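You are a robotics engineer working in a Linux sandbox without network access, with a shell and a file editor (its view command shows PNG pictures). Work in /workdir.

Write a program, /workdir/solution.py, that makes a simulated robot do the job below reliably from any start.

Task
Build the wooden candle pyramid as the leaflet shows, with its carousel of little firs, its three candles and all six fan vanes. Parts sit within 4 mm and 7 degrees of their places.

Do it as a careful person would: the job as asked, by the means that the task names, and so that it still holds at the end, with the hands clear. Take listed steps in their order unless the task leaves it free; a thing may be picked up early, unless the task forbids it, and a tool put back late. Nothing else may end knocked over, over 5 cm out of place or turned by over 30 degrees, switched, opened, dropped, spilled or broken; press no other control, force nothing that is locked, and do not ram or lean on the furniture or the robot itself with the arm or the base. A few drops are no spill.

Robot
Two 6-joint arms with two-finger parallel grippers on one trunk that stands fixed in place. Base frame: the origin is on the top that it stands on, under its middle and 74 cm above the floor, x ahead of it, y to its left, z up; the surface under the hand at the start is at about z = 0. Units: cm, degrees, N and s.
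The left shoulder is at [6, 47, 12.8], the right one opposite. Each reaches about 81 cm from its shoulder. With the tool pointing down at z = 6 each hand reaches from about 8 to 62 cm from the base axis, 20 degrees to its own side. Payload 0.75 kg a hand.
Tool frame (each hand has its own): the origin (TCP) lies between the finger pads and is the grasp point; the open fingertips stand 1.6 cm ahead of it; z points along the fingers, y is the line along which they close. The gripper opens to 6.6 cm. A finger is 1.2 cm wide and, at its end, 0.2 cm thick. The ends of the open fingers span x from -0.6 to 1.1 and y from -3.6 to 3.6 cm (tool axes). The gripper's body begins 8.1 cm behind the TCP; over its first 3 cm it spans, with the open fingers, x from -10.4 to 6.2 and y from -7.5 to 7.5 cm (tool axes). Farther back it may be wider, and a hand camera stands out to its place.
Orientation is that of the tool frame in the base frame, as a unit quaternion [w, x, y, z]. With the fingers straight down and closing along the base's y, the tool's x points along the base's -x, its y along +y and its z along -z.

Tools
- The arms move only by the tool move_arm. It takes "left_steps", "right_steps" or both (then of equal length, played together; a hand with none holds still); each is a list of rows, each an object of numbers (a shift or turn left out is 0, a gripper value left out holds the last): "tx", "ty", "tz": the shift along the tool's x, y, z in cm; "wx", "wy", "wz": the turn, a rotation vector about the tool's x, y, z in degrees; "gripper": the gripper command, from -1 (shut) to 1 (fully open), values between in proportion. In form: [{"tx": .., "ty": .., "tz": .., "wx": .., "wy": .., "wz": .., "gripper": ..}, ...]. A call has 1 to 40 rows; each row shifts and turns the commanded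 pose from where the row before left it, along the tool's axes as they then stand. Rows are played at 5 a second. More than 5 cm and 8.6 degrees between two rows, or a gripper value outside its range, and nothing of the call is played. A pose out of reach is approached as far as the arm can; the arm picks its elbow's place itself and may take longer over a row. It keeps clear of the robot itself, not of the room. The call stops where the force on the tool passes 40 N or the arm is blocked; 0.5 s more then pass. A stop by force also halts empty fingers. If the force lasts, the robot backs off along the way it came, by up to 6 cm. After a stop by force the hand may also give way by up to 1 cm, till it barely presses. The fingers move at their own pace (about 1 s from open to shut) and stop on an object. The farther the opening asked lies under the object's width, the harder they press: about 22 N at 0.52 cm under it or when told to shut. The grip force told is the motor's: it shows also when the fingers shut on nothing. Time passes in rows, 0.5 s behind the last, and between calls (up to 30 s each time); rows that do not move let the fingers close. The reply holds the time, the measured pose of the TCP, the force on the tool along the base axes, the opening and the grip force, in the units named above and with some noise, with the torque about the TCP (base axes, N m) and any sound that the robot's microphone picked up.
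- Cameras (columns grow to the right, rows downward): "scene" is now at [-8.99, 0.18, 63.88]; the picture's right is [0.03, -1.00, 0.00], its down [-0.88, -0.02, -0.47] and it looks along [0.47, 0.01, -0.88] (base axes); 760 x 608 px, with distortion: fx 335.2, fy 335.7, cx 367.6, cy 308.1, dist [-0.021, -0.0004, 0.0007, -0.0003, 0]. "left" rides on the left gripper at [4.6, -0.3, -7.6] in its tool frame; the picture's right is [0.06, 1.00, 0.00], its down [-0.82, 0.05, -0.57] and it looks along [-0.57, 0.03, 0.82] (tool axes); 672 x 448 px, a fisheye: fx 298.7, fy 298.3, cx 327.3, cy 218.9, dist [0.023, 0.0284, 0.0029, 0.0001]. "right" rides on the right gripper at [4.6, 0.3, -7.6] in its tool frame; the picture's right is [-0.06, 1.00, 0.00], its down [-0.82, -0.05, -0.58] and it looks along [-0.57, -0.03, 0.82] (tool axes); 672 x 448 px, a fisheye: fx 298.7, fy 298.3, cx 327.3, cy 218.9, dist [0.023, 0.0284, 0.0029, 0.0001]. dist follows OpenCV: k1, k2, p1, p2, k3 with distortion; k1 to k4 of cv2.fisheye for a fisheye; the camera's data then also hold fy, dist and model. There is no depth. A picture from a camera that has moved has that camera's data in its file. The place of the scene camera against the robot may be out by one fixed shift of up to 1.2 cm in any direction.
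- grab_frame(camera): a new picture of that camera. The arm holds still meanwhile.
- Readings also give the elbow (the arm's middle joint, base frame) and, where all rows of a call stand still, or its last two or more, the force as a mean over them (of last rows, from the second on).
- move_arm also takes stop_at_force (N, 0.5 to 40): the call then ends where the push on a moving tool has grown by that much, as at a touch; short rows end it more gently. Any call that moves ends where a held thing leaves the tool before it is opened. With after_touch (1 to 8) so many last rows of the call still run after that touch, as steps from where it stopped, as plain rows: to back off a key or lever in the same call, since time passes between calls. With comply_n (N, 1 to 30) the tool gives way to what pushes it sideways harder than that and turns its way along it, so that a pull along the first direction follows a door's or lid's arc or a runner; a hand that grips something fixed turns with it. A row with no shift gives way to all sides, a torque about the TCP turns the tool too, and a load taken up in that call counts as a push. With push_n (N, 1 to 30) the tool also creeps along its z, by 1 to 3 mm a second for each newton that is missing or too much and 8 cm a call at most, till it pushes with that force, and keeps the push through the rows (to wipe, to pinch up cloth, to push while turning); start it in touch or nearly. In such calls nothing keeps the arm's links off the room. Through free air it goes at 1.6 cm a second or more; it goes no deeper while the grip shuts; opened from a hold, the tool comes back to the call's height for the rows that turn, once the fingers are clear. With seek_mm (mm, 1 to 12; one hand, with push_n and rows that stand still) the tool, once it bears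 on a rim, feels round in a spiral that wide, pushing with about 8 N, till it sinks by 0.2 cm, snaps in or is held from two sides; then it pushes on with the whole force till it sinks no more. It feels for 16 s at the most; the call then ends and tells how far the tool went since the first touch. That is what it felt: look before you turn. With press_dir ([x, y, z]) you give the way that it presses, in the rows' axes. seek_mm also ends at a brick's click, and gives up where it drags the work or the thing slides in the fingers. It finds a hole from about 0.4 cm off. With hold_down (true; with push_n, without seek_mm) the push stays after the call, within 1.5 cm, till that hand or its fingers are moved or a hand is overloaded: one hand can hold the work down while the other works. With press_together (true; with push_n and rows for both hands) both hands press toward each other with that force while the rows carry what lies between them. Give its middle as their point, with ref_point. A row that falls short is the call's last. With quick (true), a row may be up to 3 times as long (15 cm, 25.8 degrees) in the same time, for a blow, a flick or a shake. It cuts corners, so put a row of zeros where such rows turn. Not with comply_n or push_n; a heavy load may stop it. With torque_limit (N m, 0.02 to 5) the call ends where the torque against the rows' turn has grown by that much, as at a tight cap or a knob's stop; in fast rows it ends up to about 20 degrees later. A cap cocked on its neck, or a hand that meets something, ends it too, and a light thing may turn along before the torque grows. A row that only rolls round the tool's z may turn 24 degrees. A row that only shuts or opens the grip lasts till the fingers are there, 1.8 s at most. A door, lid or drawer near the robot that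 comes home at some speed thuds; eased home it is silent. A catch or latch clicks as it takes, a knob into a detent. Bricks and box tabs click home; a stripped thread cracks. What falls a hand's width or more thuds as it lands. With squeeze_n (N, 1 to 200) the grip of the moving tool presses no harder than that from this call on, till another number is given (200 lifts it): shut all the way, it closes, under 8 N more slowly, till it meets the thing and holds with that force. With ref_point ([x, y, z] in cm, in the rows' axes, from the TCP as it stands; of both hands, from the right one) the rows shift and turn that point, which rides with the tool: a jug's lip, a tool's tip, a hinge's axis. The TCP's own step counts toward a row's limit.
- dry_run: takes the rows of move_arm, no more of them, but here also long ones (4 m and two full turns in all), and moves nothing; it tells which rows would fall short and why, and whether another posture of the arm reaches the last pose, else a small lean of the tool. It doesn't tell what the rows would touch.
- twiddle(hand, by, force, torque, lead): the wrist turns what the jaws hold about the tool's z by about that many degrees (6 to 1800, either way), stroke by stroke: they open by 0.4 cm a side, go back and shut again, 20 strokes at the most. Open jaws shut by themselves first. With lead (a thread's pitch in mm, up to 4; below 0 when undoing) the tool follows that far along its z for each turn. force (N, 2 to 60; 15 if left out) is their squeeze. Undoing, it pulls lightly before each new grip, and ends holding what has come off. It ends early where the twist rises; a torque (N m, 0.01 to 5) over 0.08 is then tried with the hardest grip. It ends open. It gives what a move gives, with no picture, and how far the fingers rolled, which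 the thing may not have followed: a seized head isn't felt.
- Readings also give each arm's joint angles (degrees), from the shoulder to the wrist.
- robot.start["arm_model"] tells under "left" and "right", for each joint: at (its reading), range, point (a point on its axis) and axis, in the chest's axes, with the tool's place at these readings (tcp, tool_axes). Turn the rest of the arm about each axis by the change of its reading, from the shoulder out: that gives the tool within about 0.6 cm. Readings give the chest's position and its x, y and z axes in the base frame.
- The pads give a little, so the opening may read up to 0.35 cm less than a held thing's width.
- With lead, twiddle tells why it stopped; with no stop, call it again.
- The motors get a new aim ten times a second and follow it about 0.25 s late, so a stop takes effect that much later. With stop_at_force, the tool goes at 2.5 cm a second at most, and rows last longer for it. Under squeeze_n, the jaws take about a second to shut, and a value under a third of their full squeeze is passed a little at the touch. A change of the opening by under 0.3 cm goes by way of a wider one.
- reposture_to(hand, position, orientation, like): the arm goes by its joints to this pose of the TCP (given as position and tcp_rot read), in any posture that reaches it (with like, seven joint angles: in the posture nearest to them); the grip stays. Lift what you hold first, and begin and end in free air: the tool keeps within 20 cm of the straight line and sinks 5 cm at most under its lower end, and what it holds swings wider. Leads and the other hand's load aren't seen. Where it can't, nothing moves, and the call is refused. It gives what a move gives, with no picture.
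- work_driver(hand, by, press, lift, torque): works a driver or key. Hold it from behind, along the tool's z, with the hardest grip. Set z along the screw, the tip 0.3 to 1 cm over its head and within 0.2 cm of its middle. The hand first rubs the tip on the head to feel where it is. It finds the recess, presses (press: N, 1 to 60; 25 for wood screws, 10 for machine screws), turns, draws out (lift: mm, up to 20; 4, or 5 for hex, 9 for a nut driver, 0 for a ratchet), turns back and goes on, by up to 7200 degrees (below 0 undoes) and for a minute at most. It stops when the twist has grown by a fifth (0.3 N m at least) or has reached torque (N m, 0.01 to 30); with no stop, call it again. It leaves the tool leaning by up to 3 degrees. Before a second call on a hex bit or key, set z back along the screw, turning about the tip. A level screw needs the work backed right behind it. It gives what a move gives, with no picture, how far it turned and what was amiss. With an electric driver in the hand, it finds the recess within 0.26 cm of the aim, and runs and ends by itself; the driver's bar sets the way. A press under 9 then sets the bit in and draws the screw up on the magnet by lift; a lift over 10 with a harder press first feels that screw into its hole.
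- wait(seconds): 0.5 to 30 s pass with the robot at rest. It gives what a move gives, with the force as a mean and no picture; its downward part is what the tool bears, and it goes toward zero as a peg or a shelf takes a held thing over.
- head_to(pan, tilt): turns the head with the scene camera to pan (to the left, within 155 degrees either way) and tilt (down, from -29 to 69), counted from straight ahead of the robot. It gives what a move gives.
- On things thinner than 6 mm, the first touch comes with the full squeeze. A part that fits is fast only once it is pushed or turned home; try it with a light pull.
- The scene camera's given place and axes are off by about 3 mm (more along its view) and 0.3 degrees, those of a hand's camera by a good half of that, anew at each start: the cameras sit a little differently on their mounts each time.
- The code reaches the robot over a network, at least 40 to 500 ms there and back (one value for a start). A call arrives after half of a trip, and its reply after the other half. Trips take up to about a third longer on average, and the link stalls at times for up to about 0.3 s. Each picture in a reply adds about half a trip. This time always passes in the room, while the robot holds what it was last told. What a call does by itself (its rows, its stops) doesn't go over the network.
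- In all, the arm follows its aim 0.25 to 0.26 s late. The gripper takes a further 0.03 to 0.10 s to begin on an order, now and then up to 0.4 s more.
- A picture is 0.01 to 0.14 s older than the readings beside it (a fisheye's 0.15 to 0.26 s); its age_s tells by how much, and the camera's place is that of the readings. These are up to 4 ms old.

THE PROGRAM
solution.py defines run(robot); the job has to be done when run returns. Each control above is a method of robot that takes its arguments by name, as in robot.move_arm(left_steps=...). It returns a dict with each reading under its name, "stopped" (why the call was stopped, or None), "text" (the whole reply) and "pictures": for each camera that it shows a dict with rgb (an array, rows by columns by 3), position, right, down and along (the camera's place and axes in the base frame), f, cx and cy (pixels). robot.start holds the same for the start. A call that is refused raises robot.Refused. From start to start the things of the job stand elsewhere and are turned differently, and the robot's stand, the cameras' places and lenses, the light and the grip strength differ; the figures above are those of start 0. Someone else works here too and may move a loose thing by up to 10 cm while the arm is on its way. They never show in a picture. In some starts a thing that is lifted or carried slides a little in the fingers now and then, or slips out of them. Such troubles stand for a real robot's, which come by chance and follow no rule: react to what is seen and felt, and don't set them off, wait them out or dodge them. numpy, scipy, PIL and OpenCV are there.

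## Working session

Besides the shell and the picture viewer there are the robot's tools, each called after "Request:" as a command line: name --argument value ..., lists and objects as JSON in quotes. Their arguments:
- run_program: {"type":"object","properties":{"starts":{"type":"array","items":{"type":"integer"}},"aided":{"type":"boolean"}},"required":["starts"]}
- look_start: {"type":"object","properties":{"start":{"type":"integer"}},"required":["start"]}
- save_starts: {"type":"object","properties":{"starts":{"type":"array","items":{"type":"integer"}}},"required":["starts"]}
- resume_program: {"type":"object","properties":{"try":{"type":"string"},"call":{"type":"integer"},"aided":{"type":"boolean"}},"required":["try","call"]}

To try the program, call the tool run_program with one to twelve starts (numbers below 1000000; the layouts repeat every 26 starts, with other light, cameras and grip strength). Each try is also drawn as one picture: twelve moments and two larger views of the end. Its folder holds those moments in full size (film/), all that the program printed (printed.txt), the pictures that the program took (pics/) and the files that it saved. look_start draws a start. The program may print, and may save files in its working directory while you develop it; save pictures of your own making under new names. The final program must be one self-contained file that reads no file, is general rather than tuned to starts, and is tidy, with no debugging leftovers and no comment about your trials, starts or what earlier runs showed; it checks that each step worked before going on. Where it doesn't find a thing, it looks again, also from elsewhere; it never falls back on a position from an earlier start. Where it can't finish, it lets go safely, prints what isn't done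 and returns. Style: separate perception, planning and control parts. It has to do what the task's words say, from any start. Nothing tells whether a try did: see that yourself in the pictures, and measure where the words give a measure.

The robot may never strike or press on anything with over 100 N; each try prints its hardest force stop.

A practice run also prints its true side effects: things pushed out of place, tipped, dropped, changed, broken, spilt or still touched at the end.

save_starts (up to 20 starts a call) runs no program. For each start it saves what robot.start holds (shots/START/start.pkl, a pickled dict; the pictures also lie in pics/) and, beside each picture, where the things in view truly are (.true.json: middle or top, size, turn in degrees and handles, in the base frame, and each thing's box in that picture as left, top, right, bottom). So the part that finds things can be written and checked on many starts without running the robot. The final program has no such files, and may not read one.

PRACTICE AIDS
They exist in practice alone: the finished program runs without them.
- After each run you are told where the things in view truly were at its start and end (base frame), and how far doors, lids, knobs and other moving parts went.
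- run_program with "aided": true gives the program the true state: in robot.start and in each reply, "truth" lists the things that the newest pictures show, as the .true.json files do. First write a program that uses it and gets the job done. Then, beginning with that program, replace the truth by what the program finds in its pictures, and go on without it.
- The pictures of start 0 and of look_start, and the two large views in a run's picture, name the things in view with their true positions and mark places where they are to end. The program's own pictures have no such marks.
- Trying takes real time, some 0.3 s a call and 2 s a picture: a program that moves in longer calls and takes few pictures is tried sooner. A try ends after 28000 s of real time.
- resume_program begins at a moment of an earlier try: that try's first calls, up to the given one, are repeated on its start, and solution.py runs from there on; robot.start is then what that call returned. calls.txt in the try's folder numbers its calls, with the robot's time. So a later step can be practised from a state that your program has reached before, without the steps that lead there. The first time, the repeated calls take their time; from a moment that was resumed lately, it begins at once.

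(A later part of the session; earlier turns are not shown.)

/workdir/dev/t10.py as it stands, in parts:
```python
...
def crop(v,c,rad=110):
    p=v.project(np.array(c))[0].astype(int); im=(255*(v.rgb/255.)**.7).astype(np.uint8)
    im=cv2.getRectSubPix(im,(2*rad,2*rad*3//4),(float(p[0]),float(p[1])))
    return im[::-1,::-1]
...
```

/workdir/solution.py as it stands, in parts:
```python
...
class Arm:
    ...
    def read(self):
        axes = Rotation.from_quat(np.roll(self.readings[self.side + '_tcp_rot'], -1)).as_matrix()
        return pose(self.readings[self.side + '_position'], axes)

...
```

View /workdir/runs/033_start398/film.png

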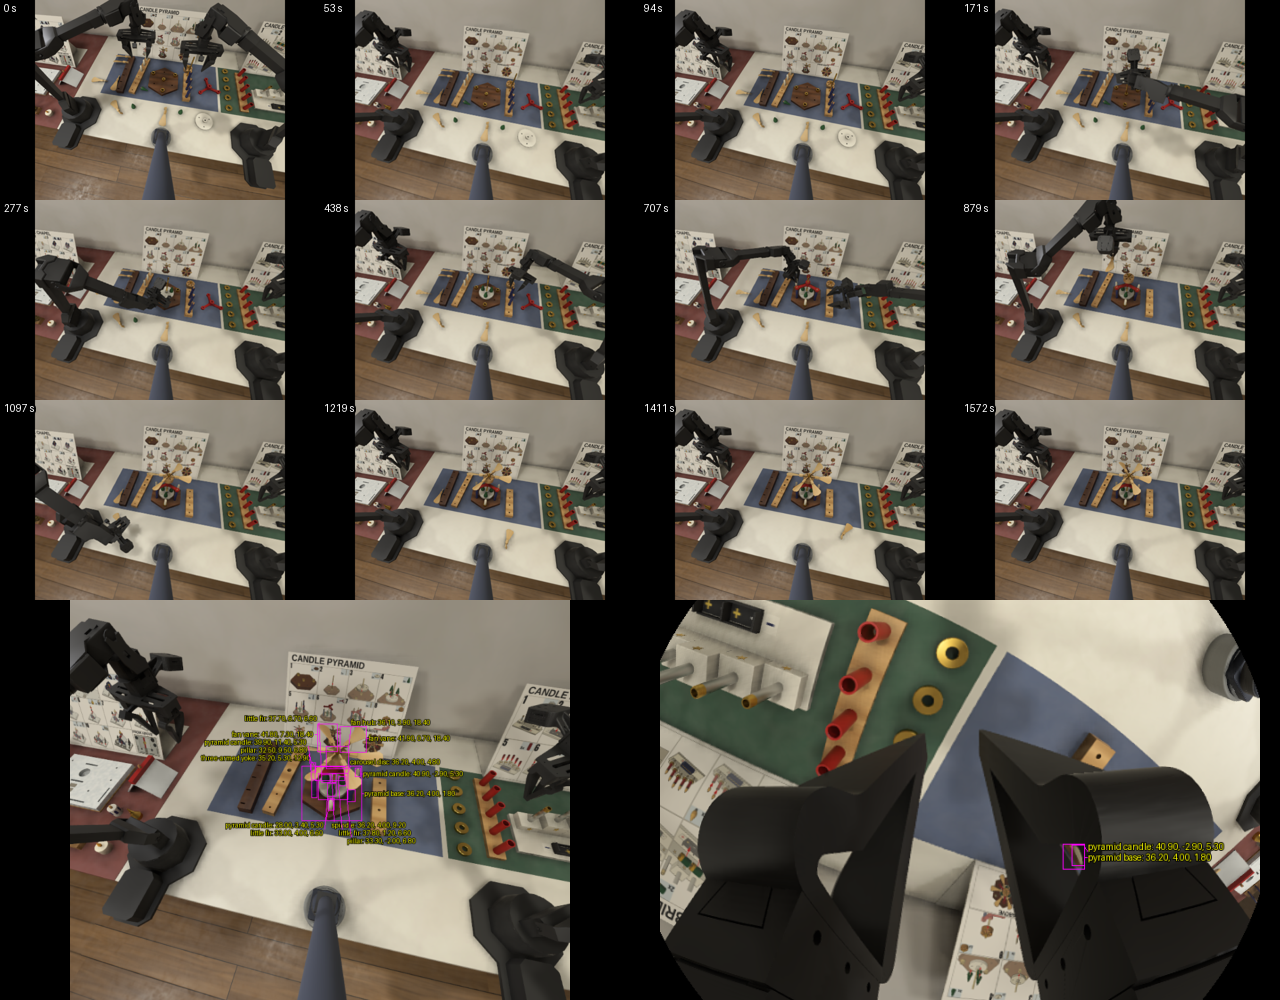

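View /workdir/runs/033_start396/pics/546_scene.png

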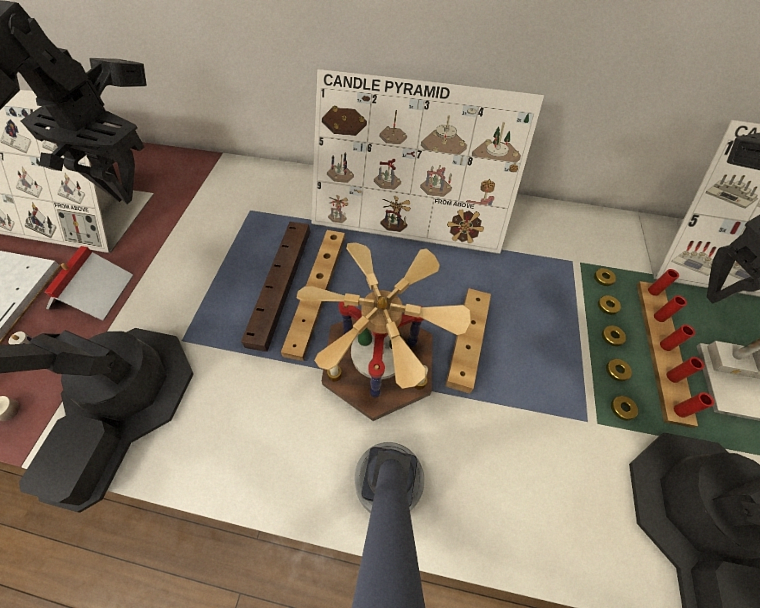

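```bash
cd /workdir; cat runs/033_start396/pics/546_scene.json; tail -12 runs/033_start396/calls.txt; grep -n "^def \|^class \|^    def " solution.py | tail -120
```

```text
{"position": [-8.64, 1.56, 64.37], "right": [0.2076, -0.9782, 0.0], "down": [-0.8298, -0.1761, -0.5296], "along": [0.5181, 0.1099, -0.8483], "f": 382.8, "cx": 367.6, "cy": 308.1, "fy": 383.4, "dist": [-0.021, -0.0004, 0.0007, -0.0003, 0], "model": "radial", "age_s": 0.051}482 1033.8 s move_arm
483 1034.0 s grab_frame
484 1034.3 s grab_frame
485 1040.1 s move_arm
486 1041.7 s move_arm
487 1041.8 s grab_frame
488 1042.2 s grab_frame
489 1050.5 s move_arm
490 1055.6 s move_arm
491 1056.9 s head_to
492 1057.1 s grab_frame
493 1059.3 s move_arm
1695:    def escape(self):
1705:class Router:
1708:    def __init__(self, space, start, goal, width, load):
1713:    def room(self, joints, most=3.0):
1718:    def free(self, a, b, margin):
1727:    def inward(self, hand):
1730:    def exits(self, joints):
1737:    def raised(self, joints):
1745:    def lofty(self):
1755:    def roomiest(self):
1758:    def plain(self, margin):
1770:    def winding(self, margin):
1784:    def straightened(self, way, margin):
1792:def effort(*postures):
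1797:def duration(kin, a, b, shift=4.2, angle=7.5):
1805:def between(kin, a, b, shift, angle):
1809:def backed(hand, distance=STANDOFF):
1813:def parting_width(width):
1818:def approach_width(width):
1822:def viewing_width(width):
1826:class Holds:
1829:    def __init__(self, kind, grasps, widths, costs):
1835:def holds_of(kind):
1849:def present_hold(part, leeway=0.0):
1856:class End:
1862:    def __init__(self, space, holds, where, host=None, socket=None, cost=0.0, picking=False):
1874:    def hand(self, hold):
1877:    def final(self, hold):
1892:class Move:
1895:    def __init__(self, part, ends, hold, cost):
1902:def least_costs(stages):
1908:def cheapest(part, *stages):
1920:def best(moves):
1924:def takings(part):
1937:def laid_down(kind):
1947:def just_over_table(part, where):
1953:def hidden_share(arm, hand, spots, screens):
1960:def roomy(space, options):
1966:class Planner:
1969:    def __init__(self, arms, world):
1973:    def space(self, arm, without=(), extra=()):
1976:    def space_beside(self, helper, move):
1983:    def wary(self, ends):
1990:    def starts(self, arm, part):
2000:    def goals(self, arm, kind, holds):
2011:    def first_move(self, kind):
2018:    def next_move(self, kind, parts):
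2034:    def free_spots(self, part, count=120, margin=2.8):
2053:    def relay(self, part, starts, goals):
2087:    def delivery(self, part, shelve):
2099:    def unloading(self, part, spots):
2109:    def vantages(self, arm, target, distances, pitches, rolls=(0,)):
2119:    def calibration_poses(self, arm, count):
2132:    def screens(self, subject):
2137:    def lookouts(self, arm, spots, distances, subject=None):
2144:    def watch_poses(self, helper, move):
2173:class Setback(Exception):
2177:class Arm:
2182:    def __init__(self, robot, side, readings):
2192:    def read(self):
2197:    def width(self):
2201:    def joints(self):
2205:    def chain(self):
2209:    def pose(self):
2213:    def shape(self):
2216:    def readings_for(self, joints):
2220:    def lag(self, joints):
2225:    def send(self, aims, width=None):
2249:    def follow(self, path, width=None, free=True):
2267:    def line(self, goal, pace=1.0, start=None):
2274:    def travel(self, waypoints, width=None):
2287:    def reach(self, goal, width=None, within=0.15):
2294:    def settle(self, goal, point, within, rounds=3):
2311:    def stir(self, centre):
2316:    def back_off(self):
2319:    def shut(self):
2322:    def let_go(self, width):
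2339:def sideways(step):
2343:class Hands:
2346:    def __init__(self, arms, world, eyes, planner):
2349:    def other(self, arm):
2352:    def can_go(self, arm, hand, width=None):
2359:    def go(self, arm, hand, width=None):
2367:    def parking(self, arm):
2371:    def park(self, *arms):
2375:    def make_way(self, move):
2381:    def watch(self, move):
2390:    def peek(self, arm, spots, distances, subject=None):
2397:    def examine(self, thing):
2407:    def approach(self, move):
2425:    def pick(self, move):
2433:    def grasp(self, move, hand, where):
2446:    def check_hold(self, part, watchers, marks=()):
2456:    def leave(self, arm, width):
2460:    def deliver(self, part, shelve=False):
2472:    def lay_down(self, move):
2482:    def fit_in(self, move, watchers):
2492:    def release(self, move, watchers):
2502:    def unhand(self, arm, width):
2510:    def height(self, move):
2514:    def stations(self, move):
2524:    def ahead(self, move):
2531:    def bring_home(self, move, watchers):
2547:    def line_up(self, part, gate):
2562:    def push(self, move):
2575:    def disengage(self):
2602:class Builder:
2603:    def __init__(self, robot):
2611:    def head_views(self):
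2616:    def views(self):
2626:    def prepare(self):
2643:    def calibrate(self, arm, others):
2661:    def inspect(self):
2670:    def choose(self, kind):
2680:    def advance(self, setbacks):
2689:    def proceed(self, setbacks):
2699:    def build(self):
2710:    def stand_down(self):
2718:def persevere(step, tries=4):
2729:def run(robot):
```

```bash
cd /workdir; cat > dev/ends.py <<'E'
import sys, glob, os
from PIL import Image, ImageDraw
runs = sorted(glob.glob('/workdir/runs/%s*' % sys.argv[1]))
for n in range(0, len(runs), 6):
    sheet = Image.new('RGB', (3*600, 2*600))
    for i, r in enumerate(runs[n:n+6]):
        p = sorted(glob.glob(r + '/pics/*_scene.png'), key=lambda s: int(os.path.basename(s).split('_')[0]))[-1]
        im = Image.open(p).convert('RGB').crop((250, 190, 490, 430)).resize((600, 600), Image.LANCZOS)
        ImageDraw.Draw(im).text((5, 5), r[-3:] + ' ' + os.path.basename(p), fill=(255, 0, 255))
        sheet.paste(im, (i % 3 * 600, i // 3 * 600))
        print(r, p, open(r + '/calls.txt').read().split('\n')[-4:])
    sheet.save('/tmp/ends%d.png' % (n // 6))
E
python3 dev/ends.py 033; sed -n 2600,2740p solution.py
```

```text
/workdir/runs/033_start396 /workdir/runs/033_start396/pics/546_scene.png ['491 1056.9 s head_to', '492 1057.1 s grab_frame', '493 1059.3 s move_arm', '']
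/workdir/runs/033_start397 /workdir/runs/033_start397/pics/558_scene.png ['507 1015.2 s head_to', '508 1015.3 s grab_frame', '509 1018.5 s move_arm', '']
/workdir/runs/033_start398 /workdir/runs/033_start398/pics/746_scene.png ['689 1567.5 s grab_frame', '690 1570.1 s move_arm', '691 1572.2 s move_arm', '']
/workdir/runs/033_start399 /workdir/runs/033_start399/pics/615_scene.png ['558 1340.3 s head_to', '559 1340.8 s grab_frame', '560 1343.5 s move_arm', '']
/workdir/runs/033_start400 /workdir/runs/033_start400/pics/530_scene.png ['482 892.3 s grab_frame', '483 894.4 s move_arm', '484 896.2 s move_arm', '']
/workdir/runs/033_start401 /workdir/runs/033_start401/pics/539_scene.png ['491 943.2 s grab_frame', '492 945.3 s move_arm', '493 947.2 s move_arm', '']
/workdir/runs/033_start402 /workdir/runs/033_start402/pics/561_scene.png ['507 1070.8 s grab_frame', '508 1073.1 s move_arm', '509 1075.1 s move_arm', '']
/workdir/runs/033_start403 /workdir/runs/033_start403/pics/581_scene.png ['531 1092.0 s grab_frame', '532 1094.2 s move_arm', '533 1096.0 s move_arm', '']
/workdir/runs/033_start404 /workdir/runs/033_start404/pics/551_scene.png ['503 1008.3 s grab_frame', '504 1010.5 s move_arm', '505 1012.3 s move_arm', '']
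/workdir/runs/033_start405 /workdir/runs/033_start405/pics/554_scene.png ['505 915.1 s grab_frame', '506 917.2 s move_arm', '507 919.0 s move_arm', '']
/workdir/runs/033_start406 /workdir/runs/033_start406/pics/558_scene.png ['506 1000.9 s head_to', '507 1001.0 s grab_frame', '508 1003.1 s move_arm', '']
/workdir/runs/033_start407 /workdir/runs/033_start407/pics/577_scene.png ['526 1005.1 s grab_frame', '527 1007.2 s move_arm', '528 1009.0 s move_arm', '']


class Builder:
    def __init__(self, robot):
        self.robot, readings = robot, dict(robot.start)
        self.arms = [Arm(robot, side, readings) for side in PARKS]
        self.world = World()
        self.eyes = Eyes(robot, self.arms, self.world)
        self.planner = Planner(self.arms, self.world)
        self.hands = Hands(self.arms, self.world, self.eyes, self.planner)

    def head_views(self):
        for pan, tilt in HEAD_VIEWS:
            self.robot.head_to(pan=pan, tilt=tilt)
            yield self.eyes.look()

    def views(self):
        """Views of the table: the head's with the hands clear, and then the hands' own."""
        self.hands.park(*self.arms)
        yield from self.head_views()
        for arm in self.arms:
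            for spot in SEARCH_SPOTS[arm.side]:
                if view := self.hands.peek(arm, np.array([[*spot, 0.5]]), (34, 40)):
                    yield view
            self.hands.park(arm)

    def prepare(self):
        """Take the arms out of the picture, survey the table and calibrate the arms on it."""
        for arm in self.arms:
            raised = shifted(arm.pose, max(PARKS[arm.side][2] - arm.pose[2, 3], 0) * Z)
            arm.travel([arm.kin.limited(arm.kin.solve(hand))
                        for hand in (raised, self.hands.parking(arm))])
        for survey in self.head_views():
            self.eyes.discover(survey)
            if not any(map(self.world.missing, FIXTURES)):
                break
        else:
            raise Setback('the base, the mat or a rack is not found')
        views = [survey]
        for arm in self.arms:
            views += self.calibrate(arm, views)
        self.world.forget(*self.world.loose(DISC, FIR, VANE))   # the head will now place them better

    def calibrate(self, arm, others):
        """Calibrate an arm on views of its own, together with other views; gives its own."""
        views = []
        for joints in self.planner.calibration_poses(arm, 5):
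            if self.hands.can_go(arm, arm.kin.forward(joints)):
                view = self.eyes.look(arm)
                if self.eyes.register(arm, view, first=not views):
                    views.append(view)
                    self.eyes.calibrate(others + views)
        self.hands.park(arm)
        while len(views) >= 3:
            worst = max(views, key=self.eyes.discord)
            if self.eyes.discord(worst) < 1:
                return views
            views.remove(worst)
            self.eyes.calibrate(others + views)
        raise Setback(f'the {arm.side} hand does not see the base well')

    def inspect(self):
        """See whether all is in its place, and look on from elsewhere while a part is not found."""
        for view in self.views():
            for thing in self.eyes.review(view):
                if thing in self.world.built(*LEAFLET):
                    self.hands.examine(thing)
            if not any(map(self.world.missing, LEAFLET)):
                break

    def choose(self, kind):
        """The next move for a kind of part; while there is none, the parts are looked for afresh."""
        views = self.views()
        while not (move := self.planner.first_move(kind)):
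            if not (view := next(views, None)):
                self.world.forget(*self.world.loose(kind))
                raise Setback(f'no {kind.name} is found that can be taken')
            self.eyes.review(view, doubtful=self.world.spare(kind))
        return move

    def advance(self, setbacks):
        """Take the next step of the leaflet, or what leads up to it."""
        kind, held = self.world.to_do()[0], self.world.on(*self.arms)
        if held:
            return self.hands.deliver(held[0], shelve=held[0].kind is not kind or setbacks % 3 == 0)
        move = self.choose(kind)
        self.hands.pick(move)
        self.hands.deliver(move.part)

    def proceed(self, setbacks):
        """Go on by a step, with a look at everything at the outset, after a setback and at the end."""
        if setbacks or not self.world.built(*LEAFLET):
            self.hands.disengage()
            self.inspect()
        if self.world.to_do():
            self.advance(setbacks)
        if not self.world.to_do():
            self.inspect()

    def build(self):
        """Go through the leaflet for as long as there is progress."""
        tries = setbacks = most = 0
        while tries < PATIENCE:
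            worked = persevere(lambda: self.proceed(setbacks), 1)
            if worked and not self.world.to_do():
                return
            if len(self.world.built(*LEAFLET)) > most:
                tries, setbacks, most = 0, 0, len(self.world.built(*LEAFLET))
            tries, setbacks = tries + 1, setbacks + (not worked)

    def stand_down(self):
        """Lay down whatever is held, and take the hands clear."""
        self.hands.disengage()
        for part in self.world.on(*self.arms):
            self.hands.deliver(part, shelve=True)
        self.hands.park(*self.arms)


def persevere(step, tries=4):
    """Repeat a step until it passes without a setback or a failed fit; tells whether it did."""
    for _ in range(tries):
        try:
            step()
            return True
        except (Setback, ValueError, cv2.error) as setback:
            print('Setback:', setback)
    return False


def run(robot):
    builder = Builder(robot)
    if persevere(builder.prepare):
        builder.build()
    persevere(builder.stand_down)
    lacking = [f'{LEAFLET[kind] - len(builder.world.built(kind))} x {kind.name}'
               for kind in builder.world.to_do()]
    print('Not fitted: ' + ', '.join(lacking) if lacking else 'The pyramid is built.')
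```

View /tmp/ends0.png

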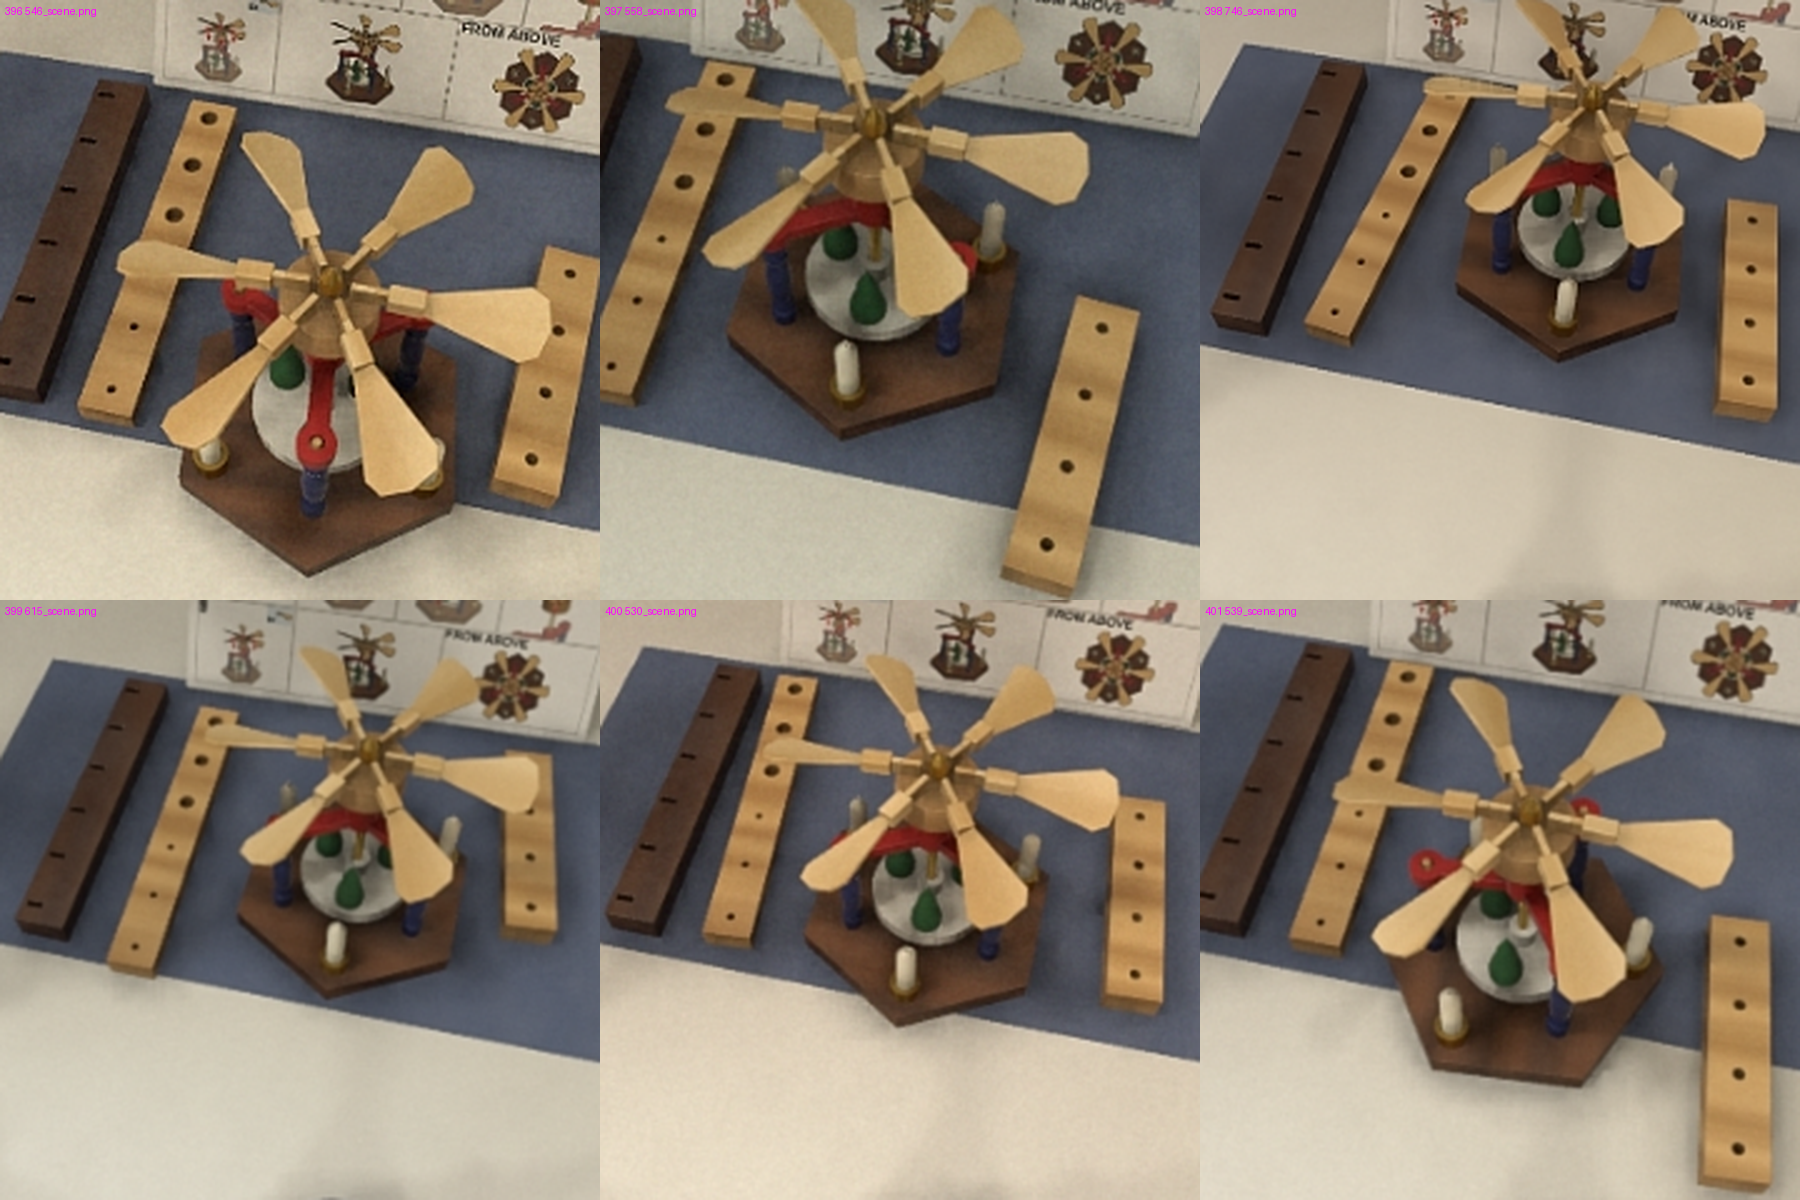

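View /tmp/ends1.png

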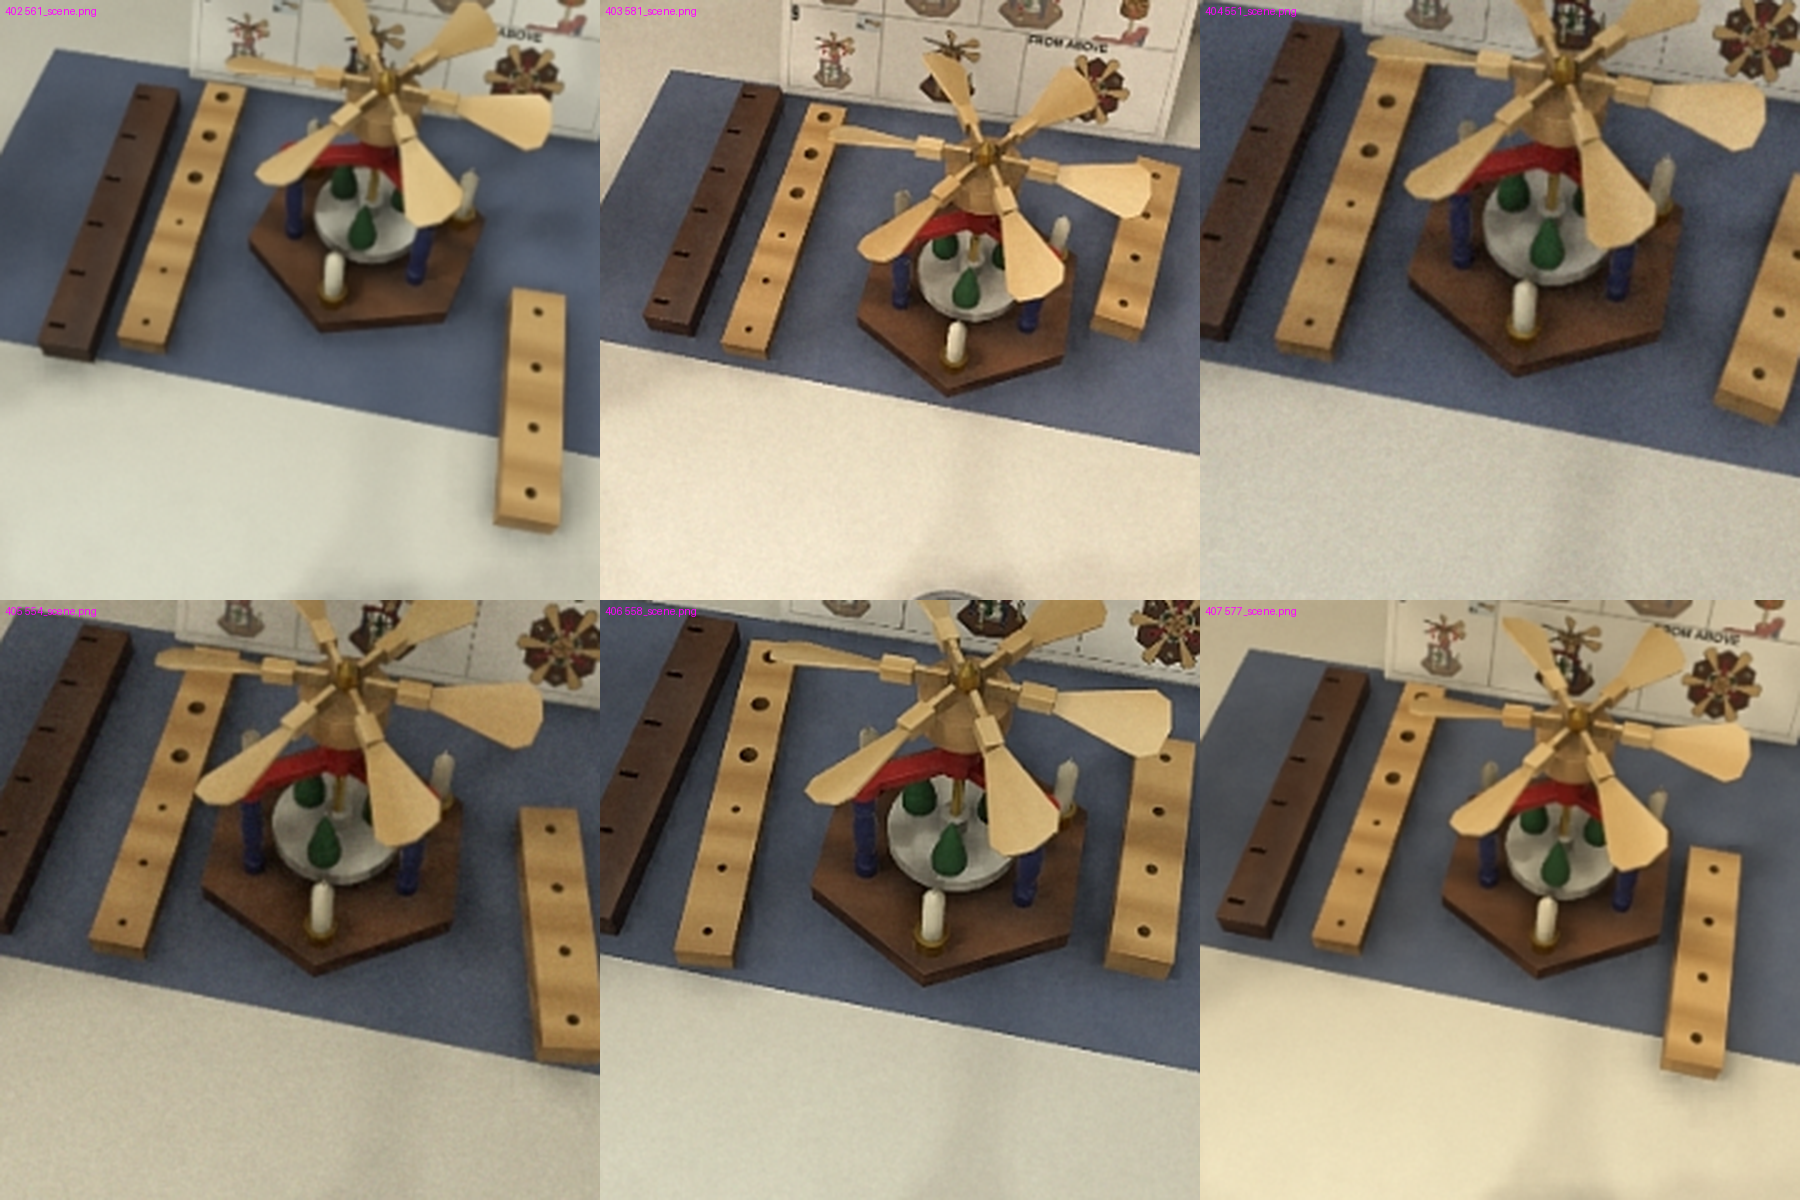

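```bash
cd /workdir; grep -n "^def \|^class \|^    def " solution.py | head -170; ls dev | head -100
```

```text
23:def unit(v):
28:def rot(vector):
33:def rotvec(matrix):
37:def pose(place=(0, 0, 0), axes=None):
45:def turn(vector):
49:def pivot(point, vector):
54:def inverse(t):
58:def apply(t, points):
62:def shifted(t, shift):
67:def nudged(t, step):
72:def step_between(a, b):
78:def near(a, b, distance, angle):
84:def angle_between(a, b):
88:def swing(a, b):
93:def heading(v):
97:def wrap(angle, period=360):
101:def polar(radius, angle, z=0.0):
105:def nearest_twin(goal, near, symmetry):
111:def covariance(spread, about, where):
119:class Link:
122:    def __init__(self, value, spread=None):
128:    def expect(self, value, spread):
135:def chain_pose(chain):
142:class Kinematics:
156:    def __init__(self, model, chest):
167:    def adopt_offsets(self):
175:    def stages(self, joints):
180:    def forward(self, joints):
183:    def read_joints(self, hand):
187:    def read_hand(self, joints):
190:    def chain(self, joints):
196:    def solve(self, hands, reserve=RESERVE):
213:    def slack(self, joints):
217:    def limited(self, joints):
220:    def strain(self, hands):
251:def colour_features(colours):
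258:def paint_match(colours, paints):
265:def cast_of(rgb):
273:def white_of(rgb, cast):
280:def unclipped(rgb, cast):
295:class Shape:
298:    def __init__(self):
306:    def _solid(self, corners, paint):
315:    def line(self, a, b, normal_a, normal_b, paint):
322:    def circle(self, centre, radius, normal_a, normal_b, paint):
332:    def block(self, corners, paint, edges=True):
342:    def box(self, xs, ys, zs, paint, at=np.eye(4), edges=True):
345:    def lathe(self, profile, paint, at=np.zeros(3)):
359:    def hole(self, centre, radius):
363:    def slot(self, xs, ys, z, at=np.eye(4)):
369:    def done(self):
378:    def edges_from(self, eye):
408:    def hides(self, eye, points, grow=0.0):
425:    def distances(self, points):
429:    def surface(self, pitch):
452:class Kind:
460:    def __init__(self, name, shape, paint, symmetry, rests=(UPRIGHT,), grips=(), sockets=(),
469:class Grip:
476:    def __init__(self, point, width, cost=0.0, depth=0.6, pitch=35, spins=(0,), roll=0):
481:class Socket:
488:    def __init__(self, kind, place, travel, yaw=0, play=(0.02, 0.5, 2), turns=False, droop=0):
495:def lying(height, tilt=90):
499:def spindle_kind():
509:def pillar_kind():
521:def candle_kind():
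529:def fir_kind():
538:def vane_kind():
554:def hub_kind():
566:def disc_kind():
577:def yoke_kind():
588:def base_kind():
604:def rack_kind(name, paint, size, contents):
619:def mat_kind():
625:def surroundings_kind():
637:def trunk_kind():
650:def hand_shape(width):
694:class View:
697:    def __init__(self, picture, cast, chain, trim):
710:    def pose(self):
713:    def add(self, thing):
716:    def lens(self, local):
732:    def project(self, points):
735:    def rays(self, pixels):
748:    def on_level(self, pixels, z):
753:    def inside(self, pixels, border=4):
759:    def colours(self, pixels):
764:    def unhidden(self, points, owner=None, ignored=()):
776:class Outline:
779:    def __init__(self, view, thing):
800:    def __len__(self):
803:    def evidence(self, reach, shift=(0, 0)):
822:    def candidates(self, reach):
832:    def jacobian(self, links):
846:    def support(self):
855:def fit(sights, links, reaches=(6, 3, 2)):
883:def slide_search(sights, reach):
894:    def scores(shifts, gap):
913:def capture(sights, links, reach):
941:class Thing:
947:    def __init__(self, kind, where, spread=ON_TABLE, host=None, socket=None):
951:    def put(self, where, spread, host=None, socket=None, about=None):
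961:    def shape(self):
965:    def chain(self):
969:    def pose(self):
973:    def middle(self):
977:    def cloud(self):
981:    def sample(self):
985:def in_zone(points):
989:def seated(host, socket):
994:def patches(view, shape, place):
1007:def painted(all_patches, size, origin=(0, 0)):
1015:def grown(mask, pixels):
1020:def overlap(a, b, margin=-0.1):
1025:def clash(a, b):
1030:class Search:
1033:    def __init__(self, view, refuted=()):
1037:    def match(self, paint):
1043:    def likeness(self, paint):
1059:    def sketch(self, without=None):
1067:    def plain_white(self):
1075:    def evidence(self, kind):
1089:    def seeds(self, kind, maps):
1105:    def slide(self, kind, where, maps, reach):
1136:    def guesses(self, kind, maps, seed, rests):
1152:    def propped(self, kind, where):
1170:    def shows(self, kind, points):
1174:    def match_at(self, paint, points):
1178:    def judge(self, thing, maps):
1189:    def oddity(self, thing):
1200:    def neighbours(self, thing):
1204:    def accept(self, thing, least):
1211:    def find(self, kind, count=1):
1229:    def find_racked(self, kind):
1247:    def find_mat(self):
1275:def camera_pose(picture):
1280:def lineage(thing):
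1285:def turns(thing):
1289:def is_held(thing):
1293:def support(sights):
1299:def appraise(sights):
1306:def snapshot(links):
1310:def restore(state):
1315:def exposure(view, thing):
1320:class World:
1323:    def __init__(self):
1327:    def of(self, *kinds):
1330:    def on(self, *hosts):
1333:    def built(self, *kinds):
1336:    def spare(self, *kinds):
1339:    def loose(self, *kinds):
1342:    def empty_sockets(self, kind):
1346:    def vacancies(self, kind):
1351:    def to_do(self):
1355:    def missing(self, kind):
1358:    def forget(self, *things):
1362:class Measurement:
1365:    def __init__(self, world, views, things):
1375:    def aim(self, view, reach):
1382:    def refine(self):
1388:    def spins(self, rotor):
1405:    def match_ends(self, thing):
1417:    def doubts(self, view, thing):
1443:    def run(self, reach):
1467:    def subject(self, sight):
1471:    def adopt(self):
1484:class Eyes:
1487:    def __init__(self, robot, arms, world):
1492:    def look(self, arm=None):
1509:    def discover(self, view, kinds=EVERYTHING):
1521:    def landmarks(self):
build.sh
dbg.py
e.py
e2.py
ed.py
ends.py
ex1.py
ex2.py
ex3.py
ex4.py
ex_lib.py
final_1450.py
final_1825.py
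layouts
lg.sh
load.py
mock.py
mont.py
old_job.py
pparts.py
pshapes.py
src_bak_0550
src_bak_0800
src_bak_1150
src_bak_1450
src_bak_1825
stats.py
t1.py
t10.py
t11.py
t12.py
t13.py
t14.py
t15.py
t16.py
t17.py
t18.py
t19.py
t2.py
t20.py
t21.py
t22.py
t23.py
t24.py
t25.py
t26.py
t27.py
t28.py
t29.py
t3.py
t30.py
t31.py
t32.py
t4.py
t40.py
t41.py
t42.py
t43.py
t44.py
t45.py
t46.py
t47.py
t4b.py
t5.py
t6.py
t7.py
t8.py
t9.py
t90.py
t91.py
t92.py
tail.py
tidy.py
util.py
x_cap.py
x_dry.py
x_vane.py
```

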